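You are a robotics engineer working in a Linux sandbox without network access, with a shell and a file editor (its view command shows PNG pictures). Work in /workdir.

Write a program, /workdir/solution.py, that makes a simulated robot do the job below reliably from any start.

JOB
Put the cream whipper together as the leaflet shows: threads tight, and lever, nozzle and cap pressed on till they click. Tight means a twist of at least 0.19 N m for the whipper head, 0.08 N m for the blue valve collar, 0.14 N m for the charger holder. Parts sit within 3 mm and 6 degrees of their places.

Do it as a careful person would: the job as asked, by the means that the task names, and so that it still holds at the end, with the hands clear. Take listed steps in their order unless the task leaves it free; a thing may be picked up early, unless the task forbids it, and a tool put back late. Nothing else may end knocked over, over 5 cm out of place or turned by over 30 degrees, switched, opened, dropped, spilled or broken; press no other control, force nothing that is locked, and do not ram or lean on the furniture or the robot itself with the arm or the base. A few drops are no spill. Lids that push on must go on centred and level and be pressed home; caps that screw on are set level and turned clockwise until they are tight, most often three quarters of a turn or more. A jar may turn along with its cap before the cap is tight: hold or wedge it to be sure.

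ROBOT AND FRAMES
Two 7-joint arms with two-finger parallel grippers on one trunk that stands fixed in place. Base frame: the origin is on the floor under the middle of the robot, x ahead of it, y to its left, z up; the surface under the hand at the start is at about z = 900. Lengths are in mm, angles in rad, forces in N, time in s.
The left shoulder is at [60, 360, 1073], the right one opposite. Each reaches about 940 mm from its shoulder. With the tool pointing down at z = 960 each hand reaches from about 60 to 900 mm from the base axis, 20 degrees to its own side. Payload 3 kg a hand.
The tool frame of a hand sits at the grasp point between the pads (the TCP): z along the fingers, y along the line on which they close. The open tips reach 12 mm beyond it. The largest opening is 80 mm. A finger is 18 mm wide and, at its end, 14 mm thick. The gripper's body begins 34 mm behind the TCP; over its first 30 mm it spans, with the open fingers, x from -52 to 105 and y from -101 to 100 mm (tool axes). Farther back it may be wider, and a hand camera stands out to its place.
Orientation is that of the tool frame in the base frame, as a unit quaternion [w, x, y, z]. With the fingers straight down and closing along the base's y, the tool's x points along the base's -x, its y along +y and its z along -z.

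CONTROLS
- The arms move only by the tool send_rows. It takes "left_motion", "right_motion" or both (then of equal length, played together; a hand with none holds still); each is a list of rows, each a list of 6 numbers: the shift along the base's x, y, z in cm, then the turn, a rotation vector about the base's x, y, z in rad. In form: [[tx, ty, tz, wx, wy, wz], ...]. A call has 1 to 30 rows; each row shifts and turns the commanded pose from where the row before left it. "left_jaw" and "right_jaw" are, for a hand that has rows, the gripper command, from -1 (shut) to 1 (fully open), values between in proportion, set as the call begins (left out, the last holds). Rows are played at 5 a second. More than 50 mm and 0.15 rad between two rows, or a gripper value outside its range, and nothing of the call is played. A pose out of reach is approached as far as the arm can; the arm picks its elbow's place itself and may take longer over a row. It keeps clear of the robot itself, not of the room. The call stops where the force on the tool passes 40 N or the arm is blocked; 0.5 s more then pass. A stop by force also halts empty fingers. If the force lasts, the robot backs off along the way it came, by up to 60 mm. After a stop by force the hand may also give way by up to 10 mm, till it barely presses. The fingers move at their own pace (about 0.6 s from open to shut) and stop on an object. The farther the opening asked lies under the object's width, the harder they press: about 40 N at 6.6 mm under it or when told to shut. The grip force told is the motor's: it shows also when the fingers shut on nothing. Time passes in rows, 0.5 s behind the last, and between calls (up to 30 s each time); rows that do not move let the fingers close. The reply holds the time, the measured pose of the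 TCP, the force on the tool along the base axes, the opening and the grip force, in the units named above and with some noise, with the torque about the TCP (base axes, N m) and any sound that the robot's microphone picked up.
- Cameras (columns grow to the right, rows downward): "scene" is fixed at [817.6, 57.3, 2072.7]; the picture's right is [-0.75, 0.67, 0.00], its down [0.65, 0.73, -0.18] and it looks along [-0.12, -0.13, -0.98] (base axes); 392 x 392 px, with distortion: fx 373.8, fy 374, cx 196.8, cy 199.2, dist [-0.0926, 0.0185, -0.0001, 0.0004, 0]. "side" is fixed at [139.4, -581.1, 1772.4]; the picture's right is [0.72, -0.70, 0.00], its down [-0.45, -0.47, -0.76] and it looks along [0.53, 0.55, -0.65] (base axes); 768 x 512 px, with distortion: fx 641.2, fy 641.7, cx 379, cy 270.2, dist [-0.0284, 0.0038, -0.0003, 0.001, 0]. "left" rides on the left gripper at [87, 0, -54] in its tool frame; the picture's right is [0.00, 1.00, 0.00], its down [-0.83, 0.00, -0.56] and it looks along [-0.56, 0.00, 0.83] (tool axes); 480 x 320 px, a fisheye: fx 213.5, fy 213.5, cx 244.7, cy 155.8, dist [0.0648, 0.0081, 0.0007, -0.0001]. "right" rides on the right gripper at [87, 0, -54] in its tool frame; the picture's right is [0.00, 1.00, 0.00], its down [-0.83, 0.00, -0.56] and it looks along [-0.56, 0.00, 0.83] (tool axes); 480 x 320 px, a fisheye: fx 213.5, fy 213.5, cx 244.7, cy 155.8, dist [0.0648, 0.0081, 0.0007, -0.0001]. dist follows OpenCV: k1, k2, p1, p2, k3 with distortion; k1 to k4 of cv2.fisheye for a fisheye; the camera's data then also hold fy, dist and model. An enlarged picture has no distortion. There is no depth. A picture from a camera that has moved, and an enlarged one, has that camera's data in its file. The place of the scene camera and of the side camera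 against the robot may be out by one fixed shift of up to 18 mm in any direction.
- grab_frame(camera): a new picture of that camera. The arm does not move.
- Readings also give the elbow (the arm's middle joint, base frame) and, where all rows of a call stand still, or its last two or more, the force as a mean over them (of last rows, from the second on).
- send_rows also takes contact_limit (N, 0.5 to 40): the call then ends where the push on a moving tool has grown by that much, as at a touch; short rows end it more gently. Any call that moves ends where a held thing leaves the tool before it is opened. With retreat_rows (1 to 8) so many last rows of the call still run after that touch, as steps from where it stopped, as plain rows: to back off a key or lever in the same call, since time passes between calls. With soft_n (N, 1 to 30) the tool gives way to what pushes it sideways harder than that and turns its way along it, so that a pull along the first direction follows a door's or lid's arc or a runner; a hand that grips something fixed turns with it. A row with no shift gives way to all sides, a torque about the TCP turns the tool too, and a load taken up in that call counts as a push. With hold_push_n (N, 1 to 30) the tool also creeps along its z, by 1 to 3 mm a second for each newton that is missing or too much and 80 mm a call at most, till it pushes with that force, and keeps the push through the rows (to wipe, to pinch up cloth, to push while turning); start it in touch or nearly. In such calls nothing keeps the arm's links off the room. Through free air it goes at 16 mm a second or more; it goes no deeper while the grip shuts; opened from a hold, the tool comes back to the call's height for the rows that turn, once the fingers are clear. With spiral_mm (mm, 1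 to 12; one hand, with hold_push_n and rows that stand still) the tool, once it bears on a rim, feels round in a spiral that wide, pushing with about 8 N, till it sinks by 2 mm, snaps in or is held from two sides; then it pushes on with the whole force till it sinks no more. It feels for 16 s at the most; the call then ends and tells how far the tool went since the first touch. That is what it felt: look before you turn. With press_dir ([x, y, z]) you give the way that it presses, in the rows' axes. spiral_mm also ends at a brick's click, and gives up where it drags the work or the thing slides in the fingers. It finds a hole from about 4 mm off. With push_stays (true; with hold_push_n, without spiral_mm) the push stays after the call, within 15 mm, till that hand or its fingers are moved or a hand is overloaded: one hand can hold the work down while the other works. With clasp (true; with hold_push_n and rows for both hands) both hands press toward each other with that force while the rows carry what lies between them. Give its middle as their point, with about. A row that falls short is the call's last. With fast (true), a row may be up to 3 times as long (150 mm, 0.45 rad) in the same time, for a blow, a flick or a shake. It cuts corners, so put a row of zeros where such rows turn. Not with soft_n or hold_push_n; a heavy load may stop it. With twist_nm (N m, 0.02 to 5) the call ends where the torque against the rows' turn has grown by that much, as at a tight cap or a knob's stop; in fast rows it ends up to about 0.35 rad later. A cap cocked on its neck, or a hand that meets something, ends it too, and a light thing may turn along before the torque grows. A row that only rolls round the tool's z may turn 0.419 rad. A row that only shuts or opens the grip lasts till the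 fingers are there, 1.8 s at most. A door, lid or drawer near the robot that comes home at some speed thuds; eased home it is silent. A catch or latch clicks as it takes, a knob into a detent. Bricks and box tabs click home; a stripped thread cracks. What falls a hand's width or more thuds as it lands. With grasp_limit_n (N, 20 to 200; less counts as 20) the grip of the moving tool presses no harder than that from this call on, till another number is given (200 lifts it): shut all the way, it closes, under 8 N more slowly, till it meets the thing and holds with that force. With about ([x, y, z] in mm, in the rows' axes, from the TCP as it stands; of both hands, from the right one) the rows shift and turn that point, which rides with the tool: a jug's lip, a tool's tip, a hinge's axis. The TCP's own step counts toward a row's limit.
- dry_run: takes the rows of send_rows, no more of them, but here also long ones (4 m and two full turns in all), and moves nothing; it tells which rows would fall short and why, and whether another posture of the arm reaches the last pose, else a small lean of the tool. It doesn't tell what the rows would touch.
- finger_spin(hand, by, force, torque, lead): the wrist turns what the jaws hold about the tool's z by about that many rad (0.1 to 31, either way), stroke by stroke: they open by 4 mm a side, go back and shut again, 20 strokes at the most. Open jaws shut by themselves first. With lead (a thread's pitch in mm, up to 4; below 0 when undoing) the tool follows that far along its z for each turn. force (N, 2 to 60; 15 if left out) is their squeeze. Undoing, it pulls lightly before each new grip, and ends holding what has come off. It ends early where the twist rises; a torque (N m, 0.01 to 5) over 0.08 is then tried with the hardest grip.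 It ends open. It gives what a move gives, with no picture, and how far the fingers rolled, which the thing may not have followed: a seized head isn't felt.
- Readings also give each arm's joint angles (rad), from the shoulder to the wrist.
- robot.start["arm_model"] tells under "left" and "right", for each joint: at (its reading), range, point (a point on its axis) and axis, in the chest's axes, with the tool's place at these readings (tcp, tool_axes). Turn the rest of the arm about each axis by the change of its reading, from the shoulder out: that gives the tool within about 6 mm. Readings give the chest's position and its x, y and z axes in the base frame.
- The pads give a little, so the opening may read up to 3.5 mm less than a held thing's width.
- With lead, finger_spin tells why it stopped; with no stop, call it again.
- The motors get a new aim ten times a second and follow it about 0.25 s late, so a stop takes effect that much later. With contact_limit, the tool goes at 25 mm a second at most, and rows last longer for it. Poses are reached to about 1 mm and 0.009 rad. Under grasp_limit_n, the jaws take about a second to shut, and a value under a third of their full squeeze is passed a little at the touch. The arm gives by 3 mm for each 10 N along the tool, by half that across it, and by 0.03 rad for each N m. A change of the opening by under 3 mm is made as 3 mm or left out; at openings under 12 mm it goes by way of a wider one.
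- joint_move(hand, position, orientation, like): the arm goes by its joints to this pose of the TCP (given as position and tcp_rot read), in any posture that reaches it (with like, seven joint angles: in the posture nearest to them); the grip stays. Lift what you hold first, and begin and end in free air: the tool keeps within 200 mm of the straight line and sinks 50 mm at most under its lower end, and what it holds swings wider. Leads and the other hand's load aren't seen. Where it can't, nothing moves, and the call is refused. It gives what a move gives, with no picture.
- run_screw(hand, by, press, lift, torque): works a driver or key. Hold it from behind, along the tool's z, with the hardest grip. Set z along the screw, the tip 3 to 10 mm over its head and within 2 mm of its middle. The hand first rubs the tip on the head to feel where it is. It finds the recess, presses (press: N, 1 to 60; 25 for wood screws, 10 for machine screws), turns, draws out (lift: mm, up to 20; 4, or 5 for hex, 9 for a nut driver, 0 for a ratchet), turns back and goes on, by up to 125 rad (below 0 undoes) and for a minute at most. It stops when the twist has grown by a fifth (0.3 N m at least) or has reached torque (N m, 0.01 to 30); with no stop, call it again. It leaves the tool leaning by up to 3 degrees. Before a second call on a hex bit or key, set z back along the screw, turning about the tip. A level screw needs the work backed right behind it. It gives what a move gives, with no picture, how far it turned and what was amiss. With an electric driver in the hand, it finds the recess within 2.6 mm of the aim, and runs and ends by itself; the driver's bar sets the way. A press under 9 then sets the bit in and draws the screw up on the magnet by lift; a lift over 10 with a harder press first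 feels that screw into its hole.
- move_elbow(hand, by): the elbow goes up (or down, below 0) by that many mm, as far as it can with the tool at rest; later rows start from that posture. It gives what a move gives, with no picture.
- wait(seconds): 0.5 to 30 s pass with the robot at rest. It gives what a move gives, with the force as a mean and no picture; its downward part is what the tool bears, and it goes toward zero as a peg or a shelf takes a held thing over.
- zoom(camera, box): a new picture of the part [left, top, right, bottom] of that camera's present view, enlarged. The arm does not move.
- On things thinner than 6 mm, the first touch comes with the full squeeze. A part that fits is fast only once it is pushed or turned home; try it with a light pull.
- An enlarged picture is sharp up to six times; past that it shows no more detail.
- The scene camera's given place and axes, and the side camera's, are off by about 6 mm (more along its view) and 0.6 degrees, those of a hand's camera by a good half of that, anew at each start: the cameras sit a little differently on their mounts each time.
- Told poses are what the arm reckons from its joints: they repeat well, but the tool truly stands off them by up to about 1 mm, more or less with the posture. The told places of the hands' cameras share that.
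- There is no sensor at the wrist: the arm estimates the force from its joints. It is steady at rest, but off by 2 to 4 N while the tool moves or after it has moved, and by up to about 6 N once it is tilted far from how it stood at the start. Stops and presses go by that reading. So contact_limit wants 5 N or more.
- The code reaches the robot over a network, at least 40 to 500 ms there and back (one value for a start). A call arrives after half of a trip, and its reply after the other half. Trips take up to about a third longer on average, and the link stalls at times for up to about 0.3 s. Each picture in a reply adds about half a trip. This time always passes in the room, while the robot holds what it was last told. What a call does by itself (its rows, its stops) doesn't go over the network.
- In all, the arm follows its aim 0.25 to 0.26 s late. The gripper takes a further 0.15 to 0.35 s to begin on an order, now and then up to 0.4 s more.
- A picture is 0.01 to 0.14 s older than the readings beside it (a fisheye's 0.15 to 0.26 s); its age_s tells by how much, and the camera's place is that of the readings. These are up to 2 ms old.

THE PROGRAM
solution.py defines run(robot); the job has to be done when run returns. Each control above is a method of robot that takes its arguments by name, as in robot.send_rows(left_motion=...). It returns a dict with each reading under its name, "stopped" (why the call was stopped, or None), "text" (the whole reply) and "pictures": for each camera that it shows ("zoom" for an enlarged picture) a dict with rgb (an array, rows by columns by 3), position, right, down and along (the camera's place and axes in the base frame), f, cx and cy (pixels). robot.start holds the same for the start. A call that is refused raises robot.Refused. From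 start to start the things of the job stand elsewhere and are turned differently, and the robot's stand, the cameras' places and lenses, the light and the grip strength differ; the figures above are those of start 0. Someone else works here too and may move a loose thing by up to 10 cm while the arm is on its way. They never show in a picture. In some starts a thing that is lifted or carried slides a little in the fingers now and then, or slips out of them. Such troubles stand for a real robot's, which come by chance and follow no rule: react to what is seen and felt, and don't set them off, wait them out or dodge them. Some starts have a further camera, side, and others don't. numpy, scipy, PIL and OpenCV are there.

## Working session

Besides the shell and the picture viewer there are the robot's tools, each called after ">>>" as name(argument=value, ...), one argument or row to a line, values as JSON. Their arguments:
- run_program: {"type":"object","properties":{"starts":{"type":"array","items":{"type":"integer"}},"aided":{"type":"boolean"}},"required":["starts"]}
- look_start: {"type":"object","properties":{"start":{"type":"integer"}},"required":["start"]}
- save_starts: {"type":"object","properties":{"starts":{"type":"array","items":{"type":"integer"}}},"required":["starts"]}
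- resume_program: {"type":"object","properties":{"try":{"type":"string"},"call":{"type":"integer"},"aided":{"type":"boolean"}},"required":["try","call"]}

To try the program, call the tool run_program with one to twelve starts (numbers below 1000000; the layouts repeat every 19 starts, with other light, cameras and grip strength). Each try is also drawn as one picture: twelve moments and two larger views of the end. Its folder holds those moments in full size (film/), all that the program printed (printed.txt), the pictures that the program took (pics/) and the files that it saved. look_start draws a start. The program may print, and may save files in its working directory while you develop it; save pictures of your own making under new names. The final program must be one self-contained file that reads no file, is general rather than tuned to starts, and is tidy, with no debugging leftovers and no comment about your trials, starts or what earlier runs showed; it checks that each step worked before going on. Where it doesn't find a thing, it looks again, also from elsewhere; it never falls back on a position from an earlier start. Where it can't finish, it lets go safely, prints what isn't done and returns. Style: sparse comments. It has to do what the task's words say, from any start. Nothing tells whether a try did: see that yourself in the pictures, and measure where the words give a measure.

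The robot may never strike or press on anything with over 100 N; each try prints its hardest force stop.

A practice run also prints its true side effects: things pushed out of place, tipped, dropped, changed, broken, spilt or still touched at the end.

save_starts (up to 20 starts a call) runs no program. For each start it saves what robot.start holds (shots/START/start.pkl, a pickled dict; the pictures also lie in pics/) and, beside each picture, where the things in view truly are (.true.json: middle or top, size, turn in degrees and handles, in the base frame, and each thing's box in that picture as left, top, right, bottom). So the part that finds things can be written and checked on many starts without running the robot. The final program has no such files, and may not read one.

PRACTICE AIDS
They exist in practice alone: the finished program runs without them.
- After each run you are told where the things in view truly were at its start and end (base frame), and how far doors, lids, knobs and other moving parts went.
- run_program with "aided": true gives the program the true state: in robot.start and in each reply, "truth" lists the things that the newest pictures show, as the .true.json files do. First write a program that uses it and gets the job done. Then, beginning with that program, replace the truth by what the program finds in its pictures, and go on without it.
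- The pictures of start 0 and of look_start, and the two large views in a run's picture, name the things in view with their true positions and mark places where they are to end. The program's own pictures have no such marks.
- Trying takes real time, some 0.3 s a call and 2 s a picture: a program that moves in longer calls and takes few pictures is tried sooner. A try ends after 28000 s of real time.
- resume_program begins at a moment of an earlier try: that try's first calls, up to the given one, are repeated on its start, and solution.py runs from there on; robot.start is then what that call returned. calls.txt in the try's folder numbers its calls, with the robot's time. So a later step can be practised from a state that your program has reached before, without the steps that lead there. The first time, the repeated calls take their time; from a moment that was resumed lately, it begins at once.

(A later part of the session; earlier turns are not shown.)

>>> run_program(
  starts=[304,306,323,325,342,344,361,380],
  aided=true,
)

```text
start 304: the program ran to its end; ended at 910 s after 492 calls; force stops 0; side effects: whipper bottle is still touched; picture: runs/043_start304/film.png
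truly, at the start (base frame, mm): whipper bottle middle [660.0, 40.0, 1033.0], turned -90.0 degrees; red gasket middle [600.0, 190.0, 969.0], turned -90.0 degrees; brass valve middle [600.0, 310.0, 977.0], turned -90.0 degrees; cream charger middle [745.0, -110.0, 997.0], turned -90.0 degrees; whipper head middle [730.0, 195.0, 982.0], turned -90.0 degrees; blue valve collar middle [730.0, 320.0, 983.0], turned -90.0 degrees; blue lever middle [601.0, -100.0, 972.0], turned -90.0 degrees; charger holder middle [745.0, -200.0, 1000.0], turned -90.0 degrees; white nozzle middle [615.0, -200.0, 986.0], turned -90.0 degrees; red nozzle cap middle [675.0, -280.0, 972.0], turned -90.0 degrees; pastry board middle [685.0, 40.0, 938.0], turned -90.0 degrees; kitchen scale tare button middle [664.0, 465.0, 919.0], slid to -0.0 (shut 0.0, open 2.0); dial middle [890.0, 350.0, 948.0], turned to 0.0 degrees (shut 0.0, open 355.0)
truly, at the end (base frame, mm): whipper bottle middle [583.0, 10.0, 1033.0], turned -91.0 degrees; red gasket middle [600.0, 200.0, 969.0], turned -8.0 degrees; brass valve middle [600.0, 310.0, 977.0], turned -90.0 degrees; cream charger middle [745.0, -110.0, 997.0], turned -90.0 degrees; whipper head middle [730.0, 195.0, 982.0], turned -90.0 degrees; blue valve collar middle [730.0, 320.0, 983.0], turned -90.0 degrees; blue lever middle [601.0, -100.0, 972.0], turned -90.0 degrees; charger holder middle [745.0, -200.0, 1000.0], turned -90.0 degrees; white nozzle middle [615.0, -200.0, 986.0], turned -90.0 degrees; red nozzle cap middle [675.0, -280.0, 972.0], turned -90.0 degrees; pastry board middle [685.0, 40.0, 938.0], turned -90.0 degrees; kitchen scale tare button middle [664.0, 465.0, 919.0], slid to -0.0 (shut 0.0, open 2.0); dial middle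 [890.0, 350.0, 948.0], turned to 0.0 degrees (shut 0.0, open 355.0); kitchen timer middle [890.0, 350.0, 917.0], turned -90.0 degrees; kitchen scale middle [750.0, 520.0, 909.0], turned -90.0 degrees; lid middle [960.0, 50.0, 944.0], turned -82.0 degrees
truly, parts that move: kitchen scale tare button slides from 0 (shut) to 2 (open) mm: -0 at the start, -0 to -0 on the way, -0 at the end; dial turns from 0 (shut) to 355 (open) degrees: 0 at the start, 0 to 0 on the way, 0 at the end
{'GTrue': 7, 'FTrue': 9, 'DTrue': 8, 'Gdrop': 2, 'Ddrop': 1}

start 306: the program ran to its end; ended at 166 s after 98 calls; force stops 0; side effects: whipper bottle is still touched; picture: runs/043_start306/film.png
truly, at the start (base frame, mm): whipper bottle middle [660.0, -10.0, 1033.0], turned -90.0 degrees; red gasket middle [600.0, 140.0, 969.0], turned -90.0 degrees; brass valve middle [600.0, 260.0, 977.0], turned -90.0 degrees; cream charger middle [745.0, -160.0, 997.0], turned -90.0 degrees; whipper head middle [730.0, 145.0, 982.0], turned -90.0 degrees; blue valve collar middle [730.0, 270.0, 983.0], turned -90.0 degrees; blue lever middle [601.0, -150.0, 972.0], turned -90.0 degrees; charger holder middle [745.0, -250.0, 1000.0], turned -90.0 degrees; white nozzle middle [615.0, -250.0, 986.0], turned -90.0 degrees; red nozzle cap middle [675.0, -330.0, 972.0], turned -90.0 degrees
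truly, at the end (base frame, mm): whipper bottle middle [579.0, -27.0, 1033.0], turned -90.0 degrees; red gasket middle [578.0, -26.0, 1099.0], turned -84.0 degrees; brass valve middle [600.0, 260.0, 977.0], turned -90.0 degrees; cream charger middle [745.0, -160.0, 997.0], turned -90.0 degrees; whipper head middle [730.0, 145.0, 982.0], turned -90.0 degrees; blue valve collar middle [730.0, 270.0, 983.0], turned -90.0 degrees; blue lever middle [601.0, -150.0, 972.0], turned -90.0 degrees; charger holder middle [745.0, -250.0, 1000.0], turned -90.0 degrees; white nozzle middle [615.0, -250.0, 986.0], turned -90.0 degrees; red nozzle cap middle [675.0, -330.0, 972.0], turned -90.0 degrees; pastry board middle [685.0, -10.0, 938.0], turned -90.0 degrees; lid middle [960.0, 0.0, 944.0], turned -82.0 degrees; cream cheese tub middle [960.0, 0.0, 923.0], turned -82.0 degrees
truly, parts that move: dial turns from 0 (shut) to 355 (open) degrees: 0 at the start, 0 to 0 on the way, 0 at the end; kitchen scale tare button slides from 0 (shut) to 2 (open) mm: -0 at the start, -0 to -0 on the way, -0 at the end
{'GTrue': 1, 'FTrue': 1, 'DFalse': 1, 'notout': 1}

start 323: the program ran to its end; ended at 456 s after 263 calls; force stops 0; side effects: whipper bottle is still touched; picture: runs/043_start323/film.png
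truly, at the start (base frame, mm): whipper bottle middle [660.0, 40.0, 1033.0], turned -90.0 degrees; red gasket middle [600.0, 190.0, 969.0], turned -90.0 degrees; brass valve middle [600.0, 310.0, 977.0], turned -90.0 degrees; cream charger middle [745.0, -110.0, 997.0], turned -90.0 degrees; whipper head middle [730.0, 195.0, 982.0], turned -90.0 degrees; blue valve collar middle [730.0, 320.0, 983.0], turned -90.0 degrees; blue lever middle [601.0, -100.0, 972.0], turned -90.0 degrees; charger holder middle [745.0, -200.0, 1000.0], turned -90.0 degrees; white nozzle middle [615.0, -200.0, 986.0], turned -90.0 degrees; red nozzle cap middle [675.0, -280.0, 972.0], turned -90.0 degrees; pastry board middle [685.0, 40.0, 938.0], turned -90.0 degrees
truly, at the end (base frame, mm): whipper bottle middle [579.0, 14.0, 1033.0], turned -89.0 degrees; red gasket middle [604.0, 140.0, 969.0], turned -39.0 degrees; brass valve middle [600.0, 310.0, 977.0], turned -90.0 degrees; cream charger middle [745.0, -110.0, 997.0], turned -90.0 degrees; whipper head middle [730.0, 195.0, 982.0], turned -90.0 degrees; blue valve collar middle [730.0, 320.0, 983.0], turned -90.0 degrees; blue lever middle [601.0, -100.0, 972.0], turned -90.0 degrees; charger holder middle [745.0, -200.0, 1000.0], turned -90.0 degrees; white nozzle middle [615.0, -200.0, 986.0], turned -90.0 degrees; red nozzle cap middle [675.0, -280.0, 972.0], turned -90.0 degrees; pastry board middle [685.0, 40.0, 938.0], turned -90.0 degrees; kitchen scale tare button middle [664.0, 465.0, 919.0], slid to -0.0 (shut 0.0, open 2.0); dial middle [890.0, 350.0, 948.0], turned to 0.0 degrees (shut 0.0, open 355.0); kitchen timer middle [890.0, 350.0, 917.0], turned -90.0 degrees; kitchen scale middle [750.0, 520.0,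 909.0], turned -90.0 degrees; lid middle [960.0, 50.0, 944.0], turned -82.0 degrees
truly, parts that move: kitchen scale tare button slides from 0 (shut) to 2 (open) mm: -0 at the start, -0 to -0 on the way, -0 at the end; dial turns from 0 (shut) to 355 (open) degrees: 0 at the start, 0 to 0 on the way, 0 at the end
{'GTrue': 4, 'FTrue': 3, 'DTrue': 4, 'FFalse': 1, 'lost': 1}

start 325: the program ran to its end; ended at 191 s after 113 calls; force stops 0; side effects: whipper bottle is still touched; picture: runs/043_start325/film.png
truly, at the start (base frame, mm): whipper bottle middle [660.0, -10.0, 1033.0], turned -90.0 degrees; red gasket middle [600.0, 140.0, 969.0], turned -90.0 degrees; brass valve middle [600.0, 260.0, 977.0], turned -90.0 degrees; cream charger middle [745.0, -160.0, 997.0], turned -90.0 degrees; whipper head middle [730.0, 145.0, 982.0], turned -90.0 degrees; blue valve collar middle [730.0, 270.0, 983.0], turned -90.0 degrees; blue lever middle [601.0, -150.0, 972.0], turned -90.0 degrees; charger holder middle [745.0, -250.0, 1000.0], turned -90.0 degrees; white nozzle middle [615.0, -250.0, 986.0], turned -90.0 degrees; red nozzle cap middle [675.0, -330.0, 972.0], turned -90.0 degrees; pastry board middle [685.0, -10.0, 938.0], turned -90.0 degrees; kitchen scale tare button middle [664.0, 415.0, 919.0], slid to -0.0 (shut 0.0, open 2.0)
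truly, at the end (base frame, mm): whipper bottle middle [587.0, -24.0, 1033.0], turned -89.0 degrees; red gasket middle [593.0, 62.0, 969.0], turned -81.0 degrees; brass valve middle [600.0, 260.0, 977.0], turned -90.0 degrees; cream charger middle [745.0, -160.0, 997.0], turned -90.0 degrees; whipper head middle [730.0, 145.0, 982.0], turned -90.0 degrees; blue valve collar middle [730.0, 270.0, 983.0], turned -90.0 degrees; blue lever middle [601.0, -150.0, 972.0], turned -90.0 degrees; charger holder middle [745.0, -250.0, 1000.0], turned -90.0 degrees; white nozzle middle [615.0, -250.0, 986.0], turned -90.0 degrees; red nozzle cap middle [675.0, -330.0, 972.0], turned -90.0 degrees; pastry board middle [685.0, -10.0, 938.0], turned -90.0 degrees; lid middle [960.0, 0.0, 944.0], turned -82.0 degrees; cream cheese tub middle [960.0, 0.0, 923.0], turned -82.0 degrees
truly, parts that move: kitchen scale tare button slides from 0 (shut) to 2 (open) mm: -0 at the start, -0 to -0 on the way, -0 at the end; dial turns from 0 (shut) to 355 (open) degrees: 0 at the start, 0 to 0 on the way, 0 at the end
{'GTrue': 2, 'FTrue': 1, 'DTrue': 1, 'Fdrop': 1, 'lost': 1}

start 342: the program ran to its end; ended at 485 s after 259 calls; force stops 0; side effects: whipper bottle is still touched; picture: runs/043_start342/film.png
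truly, at the start (base frame, mm): whipper bottle middle [660.0, 40.0, 1033.0], turned -90.0 degrees; red gasket middle [600.0, 190.0, 969.0], turned -90.0 degrees; brass valve middle [600.0, 310.0, 977.0], turned -90.0 degrees; cream charger middle [745.0, -110.0, 997.0], turned -90.0 degrees; whipper head middle [730.0, 195.0, 982.0], turned -90.0 degrees; blue valve collar middle [730.0, 320.0, 983.0], turned -90.0 degrees; blue lever middle [601.0, -100.0, 972.0], turned -90.0 degrees; charger holder middle [745.0, -200.0, 1000.0], turned -90.0 degrees; white nozzle middle [615.0, -200.0, 986.0], turned -90.0 degrees; red nozzle cap middle [675.0, -280.0, 972.0], turned -90.0 degrees; pastry board middle [685.0, 40.0, 938.0], turned -90.0 degrees; kitchen scale tare button middle [664.0, 465.0, 919.0], slid to -0.0 (shut 0.0, open 2.0)
truly, at the end (base frame, mm): whipper bottle middle [580.0, 18.0, 1033.0], turned -90.0 degrees; red gasket middle [580.0, 18.0, 1099.0], turned -23.0 degrees; brass valve middle [600.0, 310.0, 977.0], turned -90.0 degrees; cream charger middle [745.0, -110.0, 997.0], turned -90.0 degrees; whipper head middle [730.0, 195.0, 982.0], turned -90.0 degrees; blue valve collar middle [730.0, 320.0, 983.0], turned -90.0 degrees; blue lever middle [601.0, -100.0, 972.0], turned -90.0 degrees; charger holder middle [745.0, -200.0, 1000.0], turned -90.0 degrees; white nozzle middle [615.0, -200.0, 986.0], turned -90.0 degrees; red nozzle cap middle [675.0, -280.0, 972.0], turned -90.0 degrees; pastry board middle [685.0, 40.0, 938.0], turned -90.0 degrees; lid middle [960.0, 50.0, 944.0], turned -82.0 degrees; cream cheese tub middle [960.0, 50.0, 923.0], turned -82.0 degrees
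truly, parts that move: kitchen scale tare button slides from 0 (shut) to 2 (open) mm: -0 at the start, -0 to -0 on the way, -0 at the end; dial turns from 0 (shut) to 355 (open) degrees: 0 at the start, 0 to 0 on the way, 0 at the end
{'GTrue': 4, 'FTrue': 4, 'DTrue': 3, 'Ddrop': 1, 'notout': 1}

start 344: the program ran to its end; ended at 927 s after 485 calls; force stops 0; side effects: whipper bottle is still touched; picture: runs/043_start344/film.png
truly, at the start (base frame, mm): whipper bottle middle [660.0, -10.0, 1033.0], turned -90.0 degrees; red gasket middle [600.0, 140.0, 969.0], turned -90.0 degrees; brass valve middle [600.0, 260.0, 977.0], turned -90.0 degrees; cream charger middle [745.0, -160.0, 997.0], turned -90.0 degrees; whipper head middle [730.0, 145.0, 982.0], turned -90.0 degrees; blue valve collar middle [730.0, 270.0, 983.0], turned -90.0 degrees; blue lever middle [601.0, -150.0, 972.0], turned -90.0 degrees; charger holder middle [745.0, -250.0, 1000.0], turned -90.0 degrees; white nozzle middle [615.0, -250.0, 986.0], turned -90.0 degrees; red nozzle cap middle [675.0, -330.0, 972.0], turned -90.0 degrees; pastry board middle [685.0, -10.0, 938.0], turned -90.0 degrees
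truly, at the end (base frame, mm): whipper bottle middle [575.0, -43.0, 1033.0], turned -89.0 degrees; red gasket middle [600.0, 150.0, 969.0], turned -15.0 degrees; brass valve middle [600.0, 260.0, 977.0], turned -90.0 degrees; cream charger middle [745.0, -160.0, 997.0], turned -90.0 degrees; whipper head middle [730.0, 145.0, 982.0], turned -90.0 degrees; blue valve collar middle [730.0, 270.0, 983.0], turned -90.0 degrees; blue lever middle [601.0, -150.0, 972.0], turned -90.0 degrees; charger holder middle [745.0, -250.0, 1000.0], turned -90.0 degrees; white nozzle middle [615.0, -250.0, 986.0], turned -90.0 degrees; red nozzle cap middle [675.0, -330.0, 972.0], turned -90.0 degrees; pastry board middle [685.0, -10.0, 938.0], turned -90.0 degrees; kitchen scale tare button middle [664.0, 415.0, 919.0], slid to -0.0 (shut 0.0, open 2.0); dial middle [890.0, 300.0, 948.0], turned to 0.0 degrees (shut 0.0, open 355.0); kitchen timer middle [890.0, 300.0, 917.0], turned -90.0 degrees; kitchen scale middle [750.0, 470.0, 909.0], turned -90.0 degrees; lid middle [960.0, 0.0, 944.0], turned -82.0 degrees
truly, parts that move: kitchen scale tare button slides from 0 (shut) to 2 (open) mm: -0 at the start, -0 to -0 on the way, -0 at the end; dial turns from 0 (shut) to 355 (open) degrees: 0 at the start, 0 to 0 on the way, 0 at the end
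{'GTrue': 9, 'FTrue': 6, 'DTrue': 8, 'FFalse': 2}

start 361: the program ran to its end; ended at 813 s after 479 calls; force stops 0; side effects: whipper bottle is still touched; picture: runs/043_start361/film.png
truly, at the start (base frame, mm): whipper bottle middle [660.0, 40.0, 1033.0], turned -90.0 degrees; red gasket middle [600.0, 190.0, 969.0], turned -90.0 degrees; brass valve middle [600.0, 310.0, 977.0], turned -90.0 degrees; cream charger middle [745.0, -110.0, 997.0], turned -90.0 degrees; whipper head middle [730.0, 195.0, 982.0], turned -90.0 degrees; blue valve collar middle [730.0, 320.0, 983.0], turned -90.0 degrees; blue lever middle [601.0, -100.0, 972.0], turned -90.0 degrees; charger holder middle [745.0, -200.0, 1000.0], turned -90.0 degrees; white nozzle middle [615.0, -200.0, 986.0], turned -90.0 degrees; red nozzle cap middle [675.0, -280.0, 972.0], turned -90.0 degrees; kitchen scale tare button middle [664.0, 465.0, 919.0], slid to -0.0 (shut 0.0, open 2.0)
truly, at the end (base frame, mm): whipper bottle middle [580.0, 16.0, 1033.0], turned -90.0 degrees; red gasket middle [444.0, 166.0, 905.0], turned 63.0 degrees; brass valve middle [600.0, 310.0, 977.0], turned -90.0 degrees; cream charger middle [745.0, -110.0, 997.0], turned -90.0 degrees; whipper head middle [730.0, 195.0, 982.0], turned -90.0 degrees; blue valve collar middle [730.0, 320.0, 983.0], turned -90.0 degrees; blue lever middle [601.0, -100.0, 972.0], turned -90.0 degrees; charger holder middle [745.0, -200.0, 1000.0], turned -90.0 degrees; white nozzle middle [615.0, -200.0, 986.0], turned -90.0 degrees; red nozzle cap middle [675.0, -280.0, 972.0], turned -90.0 degrees; pastry board middle [685.0, 40.0, 938.0], turned -90.0 degrees; kitchen scale tare button middle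 [664.0, 465.0, 919.0], slid to -0.0 (shut 0.0, open 2.0); dial middle [890.0, 350.0, 948.0], turned to 0.0 degrees (shut 0.0, open 355.0); kitchen timer middle [890.0, 350.0, 917.0], turned -90.0 degrees; kitchen scale middle [750.0, 520.0, 909.0], turned -90.0 degrees; lid middle [960.0, 50.0, 944.0], turned -82.0 degrees
truly, parts that move: kitchen scale tare button slides from 0 (shut) to 2 (open) mm: -0 at the start, -0 to -0 on the way, -0 at the end; dial turns from 0 (shut) to 355 (open) degrees: 0 at the start, 0 to 0 on the way, 0 at the end
{'GTrue': 8, 'FTrue': 8, 'DTrue': 8, 'lost': 1}

start 380: the program ran to its end; ended at 938 s after 443 calls; force stops 0; side effects: whipper bottle is still touched; picture: runs/043_start380/film.png
truly, at the start (base frame, mm): whipper bottle middle [660.0, 40.0, 1033.0], turned -90.0 degrees; red gasket middle [600.0, 190.0, 969.0], turned -90.0 degrees; brass valve middle [600.0, 310.0, 977.0], turned -90.0 degrees; cream charger middle [745.0, -110.0, 997.0], turned -90.0 degrees; whipper head middle [730.0, 195.0, 982.0], turned -90.0 degrees; blue valve collar middle [730.0, 320.0, 983.0], turned -90.0 degrees; blue lever middle [601.0, -100.0, 972.0], turned -90.0 degrees; charger holder middle [745.0, -200.0, 1000.0], turned -90.0 degrees; white nozzle middle [615.0, -200.0, 986.0], turned -90.0 degrees; red nozzle cap middle [675.0, -280.0, 972.0], turned -90.0 degrees
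truly, at the end (base frame, mm): whipper bottle middle [576.0, 17.0, 1033.0], turned -90.0 degrees; red gasket middle [600.0, 199.0, 969.0], turned 45.0 degrees; brass valve middle [600.0, 310.0, 977.0], turned -90.0 degrees; cream charger middle [745.0, -110.0, 997.0], turned -90.0 degrees; whipper head middle [730.0, 195.0, 982.0], turned -90.0 degrees; blue valve collar middle [730.0, 320.0, 983.0], turned -90.0 degrees; blue lever middle [601.0, -100.0, 972.0], turned -90.0 degrees; charger holder middle [745.0, -200.0, 1000.0], turned -90.0 degrees; white nozzle middle [615.0, -200.0, 986.0], turned -90.0 degrees; red nozzle cap middle [675.0, -280.0, 972.0], turned -90.0 degrees; pastry board middle [685.0, 40.0, 938.0], turned -90.0 degrees; kitchen scale tare button middle [664.0, 465.0, 919.0], slid to -0.0 (shut 0.0, open 2.0); dial middle [890.0, 350.0, 948.0], turned to 0.0 degrees (shut 0.0, open 355.0); kitchen timer middle [890.0, 350.0, 917.0], turned -90.0 degrees; kitchen scale middle [750.0, 520.0, 909.0], turned -90.0 degrees; lid middle [960.0, 50.0, 944.0], turned -82.0 degrees
truly, parts that move: kitchen scale tare button slides from 0 (shut) to 2 (open) mm: -0 at the start, -0 to -0 on the way, -0 at the end; dial turns from 0 (shut) to 355 (open) degrees: 0 at the start, 0 to 0 on the way, 0 at the end
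{'GTrue': 7, 'FTrue': 7, 'DTrue': 7, 'Gdrop': 1, 'FFalse': 1}
```

```bash
cd /workdir; grep "FAIL\|DROP\|LOST\|miss\|waited\|cannot\|sticks" runs/043_start*/log.txt | cut -c15-170; grep -h " OK " runs/043_start380/log.txt | head -6
```

```text
304/log.txt: 174.1 G y36 11.2/11 11.2/11 9.8/0 DROPPED | gasket 600,200,964 y51 t0
304/log.txt: 221.9 D y43 10.1/20 10.1/20 0.0/20 DROPPED | gasket 599,199,964 y45 t0
304/log.txt: 439.9 G y46 10.6/4 10.6/4 9.2/0 DROPPED | gasket 597,172,964 y44 t0
306/log.txt: 139.6 D y14 10.3/19 10.3/18 10.3/19 10.3/19 10.3/18 z1118.7/1101 Fy0 1098.0 FAIL | gasket 583,-28,1090 y9 t21
306/log.txt: 142.2   waited | gasket 583,-28,1090 y9 t21
306/log.txt: 165.6 cannot take out | gasket 578,-26,1094 y6 t0
323/log.txt: 304.1 F y58 11.4/14 11.4/14 11.3/14 11.3/13 11.3/14 z1113.6/1100 Fy1 1095.0 FAIL | gasket 579,11,1091 y54 t16
323/log.txt: 306.7   waited | gasket 579,11,1091 y54 t16
323/log.txt: 455.5 LOST | gasket 604,140,964 y51 t0
325/log.txt: 190.9 F y21 10.8/20 10.8/20 10.1/0 DROPPED | gasket 593,62,964 y9 t0
325/log.txt: 190.9 LOST | gasket 593,62,964 y9 t0
342/log.txt: 260.1 D y30 11.4/18 11.3/18 0.0/10 DROPPED | gasket 599,199,964 y12 t0
342/log.txt: 484.7 cannot take out | gasket 580,18,1094 y67 t0
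344/log.txt: 217.8 F y32 11.4/12 11.4/11 11.4/12 11.4/11 11.4/12 z1114.2/1100 Fy-1 1097.0 FAIL | gasket 575,-44,1092 y29 t12
344/log.txt: 220.5   waited | gasket 575,-44,1092 y29 t12
344/log.txt: 735.4 F y60 11.4/12 11.4/12 11.4/12 11.4/12 11.4/12 z1114.3/1100 Fy-0 1097.0 FAIL | gasket 576,-44,1092 y66 t13
344/log.txt: 738.2   waited | gasket 576,-44,1092 y66 t13
361/log.txt: 813.1 LOST | gasket 444,166,900 y153 t0
380/log.txt: 780.1 G y84 12.2/0 10.2/0 DROPPED | gasket 601,200,964 y77 t0
380/log.txt: 802.2 F y94 11.3/15 11.3/15 11.3/15 11.3/15 11.2/14 z1114.2/1099 Fy0 1097.0 FAIL | gasket 577,16,1112 y92 t18
380/log.txt: 805.2   waited | gasket 577,16,1112 y92 t18
  96.8 G y15 10.4/18 10.4/18 10.4/18 10.4/18 10.4/18 z1114.3/1097 Fy1 1094.0 OK | gasket 576,17,1094 y15 t0
 134.4 F y22 12.1/0 10.9/17 10.9/16 10.9/16 10.9/16 z1114.6/1099 Fy1 1094.0 OK | gasket 576,17,1094 y26 t0
 172.5 D y44 10.2/21 10.2/21 10.2/21 10.2/21 10.2/21 z1114.4/1097 Fy1 1094.0 OK | gasket 576,17,1094 y41 t0
 210.3 G y52 12.1/0 10.7/16 10.6/17 10.6/16 10.6/16 z1114.4/1096 Fy1 1094.0 OK | gasket 576,17,1094 y49 t0
 248.6 F y45 10.8/19 10.4/18 10.4/18 10.4/19 10.4/18 z1114.6/1099 Fy1 1095.0 OK | gasket 576,17,1094 y44 t0
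 286.9 D y44 10.3/20 10.3/19 10.3/19 10.3/19 10.2/19 z1114.5/1097 Fy-1 1094.0 OK | gasket 576,17,1094 y45 t0
```

```bash
cd /workdir; grep -h " D y" runs/043_start*/log.txt | awk '{print $4}' | sort | tr '\n' ' '; cat mock.py; cat fastmock.py
```

```text
10.1/20 10.1/22 10.2/20 10.2/21 10.3/17 10.3/17 10.3/17 10.3/18 10.3/19 10.3/20 10.3/20 10.3/20 10.3/20 10.3/22 10.3/22 10.3/24 10.3/24 10.4/17 10.4/18 10.4/18 10.4/18 10.4/18 10.6/17 10.6/18 10.6/18 10.6/21 10.9/17 11.0/19 11.0/19 11.0/20 11.0/20 11.1/17 11.1/20 11.2/17 11.2/18 11.3/20 11.4/18 11.4/18 11.4/18 11.4/19 11.5/16 11.5/17 """dev: kinematic mock with flat rendering. python mock.py START [drop_prob seed]"""
import sys,os,pickle,json,numpy as np,cv2
start=int(sys.argv[1]); PD=float(sys.argv[2]) if len(sys.argv)>2 else 0; rng=np.random.default_rng(start)
os.makedirs(f'/workdir/tmp/m{start}',exist_ok=True); os.chdir(f'/workdir/tmp/m{start}'); cv2.setNumThreads(1)
exec(compile(open(os.environ.get('SOL','/workdir/solution.py')).read(),os.environ.get('SOL','/workdir/solution.py'),'exec'))
def upright(pose):
    return shift(*pose[:3, 3]) @ turn(z=bearing(pose[:3, 0]))


COL=dict(steel=(120,120,125),red=(200,40,35),black=(25,25,28),brass=(190,150,40),blue=(60,130,200),white=(235,235,235),wood=(190,155,110),finger=(30,30,30))
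class Mock:
    class Refused(Exception): pass
    def __init__(s):
        s.start=pickle.load(open(f'/workdir/shots/{start%19}/start.pkl','rb'))
        b={4:(710,-160),5:(710,-160),13:(710,-160),14:(710,-160),10:(710,-10),8:(660,-160),18:(660,-110),0:(660,40),2:(660,-10),12:(660,-10),16:(660,-10)}.get(start%19,(660,-60)); s.b=np.array(eval(os.environ.get('B','b')))
        rel=dict(bottle=(0,0),gasket=(-60,150),valve=(-60,270),head=(70,155),collar=(70,280),lever=(-40,-140),charger=(85,-150),holder=(85,-240),nozzle=(-45,-240),cap=(15,-320))
        s.P={n:shift(*(s.b+r),964) for n,r in rel.items()}; s.cups={n:s.P[n] for n in CUPS}; s.on=['bottle']; s.snapped=set(); s.turned={n:0 for n in THREADS}
        s.T={h:pointing_down(s.start[h+'_position']) for h in('left','right')}; s.o=dict(left=80,right=80); s.g=dict(left=None,right=None); s.pen=dict(left=0,right=0); s.tz=dict(left=0,right=0)
        s.e={h:rng.normal(0,1,6)*[2,2,4,.005,.005,.005] for h in s.T}; s.t=0; s.cam=Camera(s.start['pictures']['left']); s.start['truth']=s.truth(); s.warned=set(); s.dropped=set(); s.roll={}
        s.A={h:Arm(s,h,{}) for h in s.T}
    def truth(s): return [dict(name=n,centre=apply(p,np.mean(bounds(SHAPES[n]),0)),yaw=bearing(p[:3,0])-90,tilt=tilt(p),foot_top_z=[b[2] for b in bounds(SHAPES[n],p)]) for n,p in s.P.items()]
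    def reply(s,stop=None,text=''):
        r=dict(stopped=stop,text='clock'+text,clock=s.t,truth=s.truth())
        for h,T in s.T.items():
            x,y,z,w=Rotation.from_matrix(T[:3,:3]).as_quat()
            r.update({h+'_position':list(T[:3,3]),h+'_tcp_rot':[w,x,y,z],h+'_force':[0,0,s.pen[h]*3.3],h+'_ft_torque':[0,0,s.tz[h]],h+'_opening':round(s.o[h],1),h+'_finger_force':30 if s.g[h] or s.o[h]==0 else 0})
        return r
    def warn(s,*a):
        if a[:3] not in s.warned: s.warned.add(a[:3]); print('WARN',*a,[f.name for f in traceback.extract_stack() if f.name in vars(Job)][-2:])
    def seat(s,n): return (s.P['head']@shift(z=-123) if 'head' in s.on else s.P['bottle'])@shift(*PARTS[n].seat)
    def land(s,n):
        c=s.P[n][:2,3]
        for i in range(99):
            R=turn(z=rng.uniform(0,360))@(turn(x=rng.choice(dict(lever=[90,270],gasket=[0],head=[90]).get(n,[90]))) if rng.random()<.8 else np.eye(4)); xy=c+rng.normal(0,30+i,2)
            on=(abs(xy-s.b-[25,0])<[155,390]).all(); lo,hi=bounds(SHAPES[n],R); s.P[n]=shift(*(xy-(lo+hi)[:2]/2),(964 if on else 900)-lo[2])@R; pts=cloud(SHAPES[n],s.P[n])
            if all(norm(pts[:,:2]-p[:2,3]).min()>32 for m,p in s.P.items() if m!=n) and all(clearance(T,hand_boxes(60),pts)>0 for T in s.T.values()) and (on or pts[:,0].max()<s.b[0]-130): break
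        print('landed',n,s.P[n][:3,3],'tilt',tilt(s.P[n]),'dir %.0f'%bearing(s.P[n][:3,2]),'bottle',s.P['bottle'][:2,3])
    def jaw(s,h,w):
        T=s.T[h]; n=s.g[h]
        if n and w>(PARTS[n].width if n in PARTS else 60):
            s.g[h]=None; s.tz[h]=0; s.pen[h]=0
            if n not in s.on and n in FLAT and s.P[n][2,3]<1050:
                c=apply(s.P[n],np.mean(bounds(SHAPES[n]),0)); t=tilt(s.P[n]); goal=(0 if t<88 else 180) if n=='gasket' else 0 if t<45 else 90 if t<(135 if n=='lever' else 105) else 180
                R=twist(np.r_[0,0,0,unit(np.cross(UP,s.P[n][:3,2]))*np.radians(goal-t)])@moved_to(s.P[n],(0,0,0)); lo,hi=bounds(SHAPES[n],R); print('released',n,'tilt %.0f'%t,'fall %.0f'%(bounds(SHAPES[n],s.P[n])[0][2]-964),c,'yaw %.0f lean %.0f'%(hand_yaw(T),lean(T))); s.P[n]=shift(*(c-(lo+hi)/2)[:2],964-lo[2])@R
            elif n not in s.on and 20<tilt(s.P[n])<130:
                c=apply(s.P[n],np.mean(bounds(SHAPES[n]),0)); R=turn(z=bearing(s.P[n][:3,2]))@turn(y=180 if n=='cap' and tilt(s.P[n])<70 else 90); lo,hi=bounds(SHAPES[n],R); s.P[n]=shift(*(c-(lo+hi)/2)[:2],964-lo[2])@R
            if n not in s.on and norm(s.P[n][:2,3]-s.seat(n)[:2,3])<3 and s.P[n][2,3]>1000: s.P[n]=moved_to(upright(s.P[n]),s.seat(n)[:3,3]+UP*(0 if n in s.snapped else PARTS[n].rest)); s.on.append(n)
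        if not s.g[h]:
            old=s.o[h]; s.o[h]=w
            for n,p in [(n,s.P[n]) for n in list(SHAPES)[::-1]]:
                l=apply(inverse(T),np.vstack([np.linspace(q.corners,np.roll(q.corners,40 if len(q.corners)>40 else 4,0),20).reshape(-1,3) for q in placed(SHAPES[n],p)])); l=l[(abs(l[:,0])<9)&(l[:,2]<11)&(l[:,2]>-10)&(abs(l[:,1])<old/2)]
                if len(l) and np.ptp(l[:,1])>w:
                    s.g[h]=n; s.o[h]=27 if n=='gasket' else np.ptp(l[:,1])-1; d=shift(*-T[:3,1]*(l[:,1].max()+l[:,1].min())/2)
                    for m in (s.on if n=='bottle' else [] if n in s.on else [n]): s.P[m]=d@s.P[m]
                    break
    def send_rows(s,contact_limit=None,spiral_mm=None,**k):
        h='left' if 'left_motion' in k else 'right'; rows=np.array(k[h+'_motion'])*[10,10,10,1,1,1]; assert 1<=len(rows)<=30; s.t+=.8+.2*len(rows); text=''
        for r in rows: assert norm(r[:3])<=50 and norm(r[3:])<=(.419 if norm(r[:3])<1 and norm(r[3:5])==0 and lean(s.T[h])<1 else .15),r
        if h+'_jaw' in k: s.jaw(h,k[h+'_jaw']*40+40)
        n=s.g[h]
        if spiral_mm: rows=[np.r_[s.seat(n)[:2,3]-s.P[n][:2,3],0,0,0,0],np.array([0,0,-20,0,0,0])]; contact_limit=9; print('spiral',n,rows[0][:2])
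        for r0 in rows:
          m=int(norm(r0[:3])/(.3 if contact_limit else 15))+1
          for r in [r0/m]*m:
            T=stepped(s.T[h],r); D=T@inverse(s.T[h]); hit=False
            if s.pen[h]>0 and norm(r[:2])==0: hit=True
            elif n and n!='bottle' and norm(r[3:])<.01 and r[2]<0:
                p=D@s.P[n]; d=norm(p[:2,3]-s.seat(n)[:2,3])
                hit=d<20 and p[2,3]>1000 and p[2,3]<s.seat(n)[2,3]+(5 if n=='gasket' else PARTS[n].rest if d<1.2 else PARTS[n].entered+3) or bounds(SHAPES[n],p)[0][2]<963.5<bounds(SHAPES[n],s.P[n])[0][2]
            elif not n and r[2]<0 and s.o[h]<23 and len(s.on)>1:
                m_=s.on[-1]; hit=norm(T[:2,3]-s.P[m_][:2,3])<9 and T[2,3]-12<bounds(SHAPES[m_],s.P[m_])[1][2]
            if hit:
                if contact_limit: return s.reply('the force on the tool changed by as much as was asked')
                s.pen[h]=max(0,s.pen[h]-r[2]); m_=n or s.on[-1]
                if s.pen[h]>5 and m_ in PUSH_FITS and m_ not in s.snapped: s.snapped.add(m_); text='\nheard: snap'; s.P[m_]=at_height(s.P[m_],s.seat(m_)[2,3])
                continue
            s.T[h]=T; s.pen[h]=0
            if n=='bottle' or n=='head' and n in s.on and 'bottle' not in s.g.values():
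                for m_ in s.on: s.P[m_]=D@s.P[m_]
            elif n in s.on and n in THREADS:
                a=min(-np.degrees(r[5]),THREADS[n].turns*360-s.turned[n]); s.turned[n]+=a; s.P[n]=s.P[n]@turn(z=-a)@shift(z=-a/360/THREADS[n].turns*PARTS[n].rest); s.tz[h]=.25*(s.turned[n]>=THREADS[n].turns*360)
            elif n:
                s.P[n]=D@s.P[n]
                if rng.random()<(PD if 'ONLY' not in os.environ else 8*(n in os.environ['ONLY'] and n not in s.dropped))*norm(r[:3])/500: s.dropped.add(n); s.g[h]=None; s.o[h]=27*(n=='gasket'); s.land(n); return s.reply('the held thing left the tool')
            A=s.A[h]
            if A.stretch(T)>716: s.warn('reach',h,cur(),T[:3,3])
            if lean(T)<70 and abs(A.roll_of(T))>162: s.warn('roll',h,cur(),A.roll_of(T))
            if not contact_limit:
                B=hand_boxes(s.o[h]); o='left' if h=='right' else 'right'; oth=apply(s.T[o],box_points(hand_boxes(s.o[o])))
                if clearance(T,B,oth)<0: s.warn('hands',h,cur(),T[:3,3],clearance(T,B,oth),hand_yaw(T))
                for m_,p in s.P.items():
                    if m_!=n and norm(p[:3,3]-T[:3,3])<260 and clearance(T,B,cloud(SHAPES[m_],p)[::2])<-.5: s.warn('hit',m_,cur(),T[:3,3])
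        return s.reply(None,text)
    def joint_move(s,hand,position,orientation,like): s.t+=4; s.T[hand]=frame(position,Rotation.from_quat([*orientation[1:],orientation[0]]).as_matrix()); return s.reply()
    def wait(s,seconds): s.t+=seconds; return s.reply()
    def zoom(s,camera,box):
        s.t+=.5; told=s.T[camera]@MOUNT; C=told@twist(s.e[camera]); L=s.cam.lens; assert box[0]>=-1e-6 and box[1]>=-1e-6 and box[2]<=480.01 and box[3]<=320.01
        def ray(u):
            d=(np.array(u)-(L['cx'],L['cy']))/L['f']; th=norm(d)
            for i in range(9): th=norm(d)/(1+.0648*th**2+.0081*th**4)
            return unit(d)*np.tan(min(th,1.3))
        c=np.reshape(box,(2,2)).mean(0); R=np.array([ray(u) for u in((box[0],c[1]),(box[2],c[1]),(c[0],box[1]),(c[0],box[3]))]); f=480/np.ptp(R,axis=0).max(); cc=240-f*(R.min(0)+R.max(0))/2
        im=np.full((480,480,3),40,np.uint8)
        items=[q for n,p in s.P.items() for q in placed(SHAPES[n],p)]+[q for h in s.T for q in placed(finger_pieces(s.o[h]+1),s.T[h]@shift(z=-1))]
        items.sort(key=lambda q:q.corners[:,2].max()+(30 if q.colour=='black' and np.ptp(q.corners[:,2])>60 else 0)-(15 if q.colour=='steel' and 1100<q.corners[:,2].max()<1103 else 0))
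        tiles=[Piece('wood',block((x,x+31),(y,y+39),(963,964))) for x in s.b[0]-130+31*np.arange(10) for y in s.b[1]-390+39*np.arange(20)] if not hasattr(s,'tiles') else s.tiles; s.tiles=tiles
        for q in tiles+items:
            l=apply(inverse(C),q.corners)
            if l[:,2].min()<8: continue
            u=l[:,:2]/l[:,2:]*f+cc; cv2.fillConvexPoly(im,cv2.convexHull((u*16).astype(np.int32)),COL[q.colour],cv2.LINE_8,4)
            for r,at in q.rims: l=apply(inverse(C),circle(r,at)); cv2.fillConvexPoly(im,((l[:,:2]/l[:,2:]*f+cc)*16).astype(np.int32),(200,200,200) if r>20 else (70,70,70),cv2.LINE_8,4)
        if apply(inverse(s.P['cap']),C[:3,3])[2]<0:
            l=apply(inverse(C)@s.P['cap'],circle(6.5,(0,0,0)))
            if l[:,2].min()>8: cv2.fillConvexPoly(im,((l[:,:2]/l[:,2:]*f+cc)*16).astype(np.int32),(110,20,18),cv2.LINE_8,4)
        return dict(pictures=dict(zoom=dict(rgb=im,f=f,cx=cc[0],cy=cc[1],position=told[:3,3],right=told[:3,0],down=told[:3,1],along=told[:3,2])),truth=s.truth())
M=Mock()
if 'B' in os.environ:
    def binit(b,p): b.pose=shift(*M.b+[25,0],BOARD); b.half=np.array([158,393])
    Board.__init__=binit
run(M)
"""dev: mock without vision. python fastmock.py START dropprob  (env like mock.py)"""
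import sys,os
src=open('/workdir/mock.py').read().replace('run(M)\n','')
exec(src)
class DV:
    def __init__(s,arm): s.tool=arm.pose; s.camera=arm.camera; arm.camera.calibrated=True
Arm.view=lambda s,box: DV(s)
def name_of(pieces): return next((n for n in SHAPES if pieces is SHAPES[n] and n!='bottle'),'bottle')
def true_pose(n): return (M.P['head']@shift(z=-123) if 'head' in S['job'].done else M.P['bottle']) if n=='bottle' else M.P[n]
def _fit(views,body,others=()):
    p=true_pose(name_of(body.pieces)); body.quality=float(norm(p[:3,3]-body.pose[:3,3])<15)
    if body.quality: body.pose=p
    return body
def _pih(v,n,held,*a): return held,1
def best_turn(views,name,pieces,pose,slack,others=()): return _fit(views,Body(pieces,pose))
def scan(j,arm,spot,names,yaw,floors):
    j.overview(arm,spot,yaw)
    for n in names:
        if norm(M.P[n][:2,3]-spot[:2])<300: j.loose[n]=Body(SHAPES[n],M.P[n],quality=1)
Job.scan=scan
S['q']=S['hq']=1
if 'PRE' in os.environ: exec(os.environ['PRE'])
run(M)
print('RESULT',start,len(S['job'].done),'t=%.0f'%M.t)
```

```bash
cd /workdir; diff -rq src tmp/src025 && echo same; cat ed.py; grep -n "width + 1[26]\|width + (7\|'gasket'\|\.pinch" src/*.py | cut -c1-170
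```

```text
same
def sub(f,a,b,n=1):
    f={'g':'src/a_geom.py','v':'src/b_vision.py','a':'src/c_arm.py','j':'src/d_job.py','h':'hook.py','m':'mock.py'}.get(f,f); f='/workdir/'+f
    s=open(f).read(); assert s.count(a)>=1,(f,a); assert n==0 or s.count(a)==1,('many',a); open(f,'w').write(s.replace(a,b))
src/a_geom.py:109:    'gasket': [lathe('red', (16.3, 0), (16.3, 8)), lathe('red', (21.5, 8), (21.5, 11))],
src/a_geom.py:132:    'gasket': Part((0, 0, 130), 0, 7.5, (0, 0, 9), 43),
src/a_geom.py:146:FLAT = ('gasket', 'head', 'lever')
src/b_vision.py:9:AREAS = {'gasket': 1050, 'collar': 650, 'lever': 550, 'holder': 1300, 'head': 1900, 'cap': 300,
src/c_arm.py:87:        if self.load == 'gasket':
src/c_arm.py:185:        self.grip(27 if name == 'gasket' else 0, grasp_limit_n=200)
src/d_job.py:43:        tool = pinching(apply(pose, part.pinch), yaw, slant, floor_under(pose))
src/d_job.py:255:        return self.worker.stretch(pointing_down((*spot[:2], height + PARTS[name].pinch[2] + 35))) < REACH - 25
src/d_job.py:283:            room = self.room(arm, handling(name, pose).width + 16, tool, obstacles)
src/d_job.py:345:        opening = handling(name, self.loose[name].pose).width + 16
src/d_job.py:364:                   jaw=handling(name, seen.pose).width + 16)
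src/d_job.py:384:        arm.held, arm.clicked = shift(y=-apply(held, part.pinch)[1]) @ held, False
src/d_job.py:415:        arm.release(max(arm.reading('opening') + 6, PARTS[name].width + 12))
src/d_job.py:447:            if quality < FAINT and name != 'gasket':
src/d_job.py:489:        centre = apply(self.seat(name), part.pinch) + (part.rest + 5) * UP
src/d_job.py:511:        tool = self.seat(name) @ self.placement(name, inverse(pointing_down((part.pinch[0], 0, top + 12))))
src/d_job.py:514:        arm.grip(22 if name == 'gasket' else 0)
src/d_job.py:532:        arm.release(part.width + (7 if name == 'lever' else 12))
```

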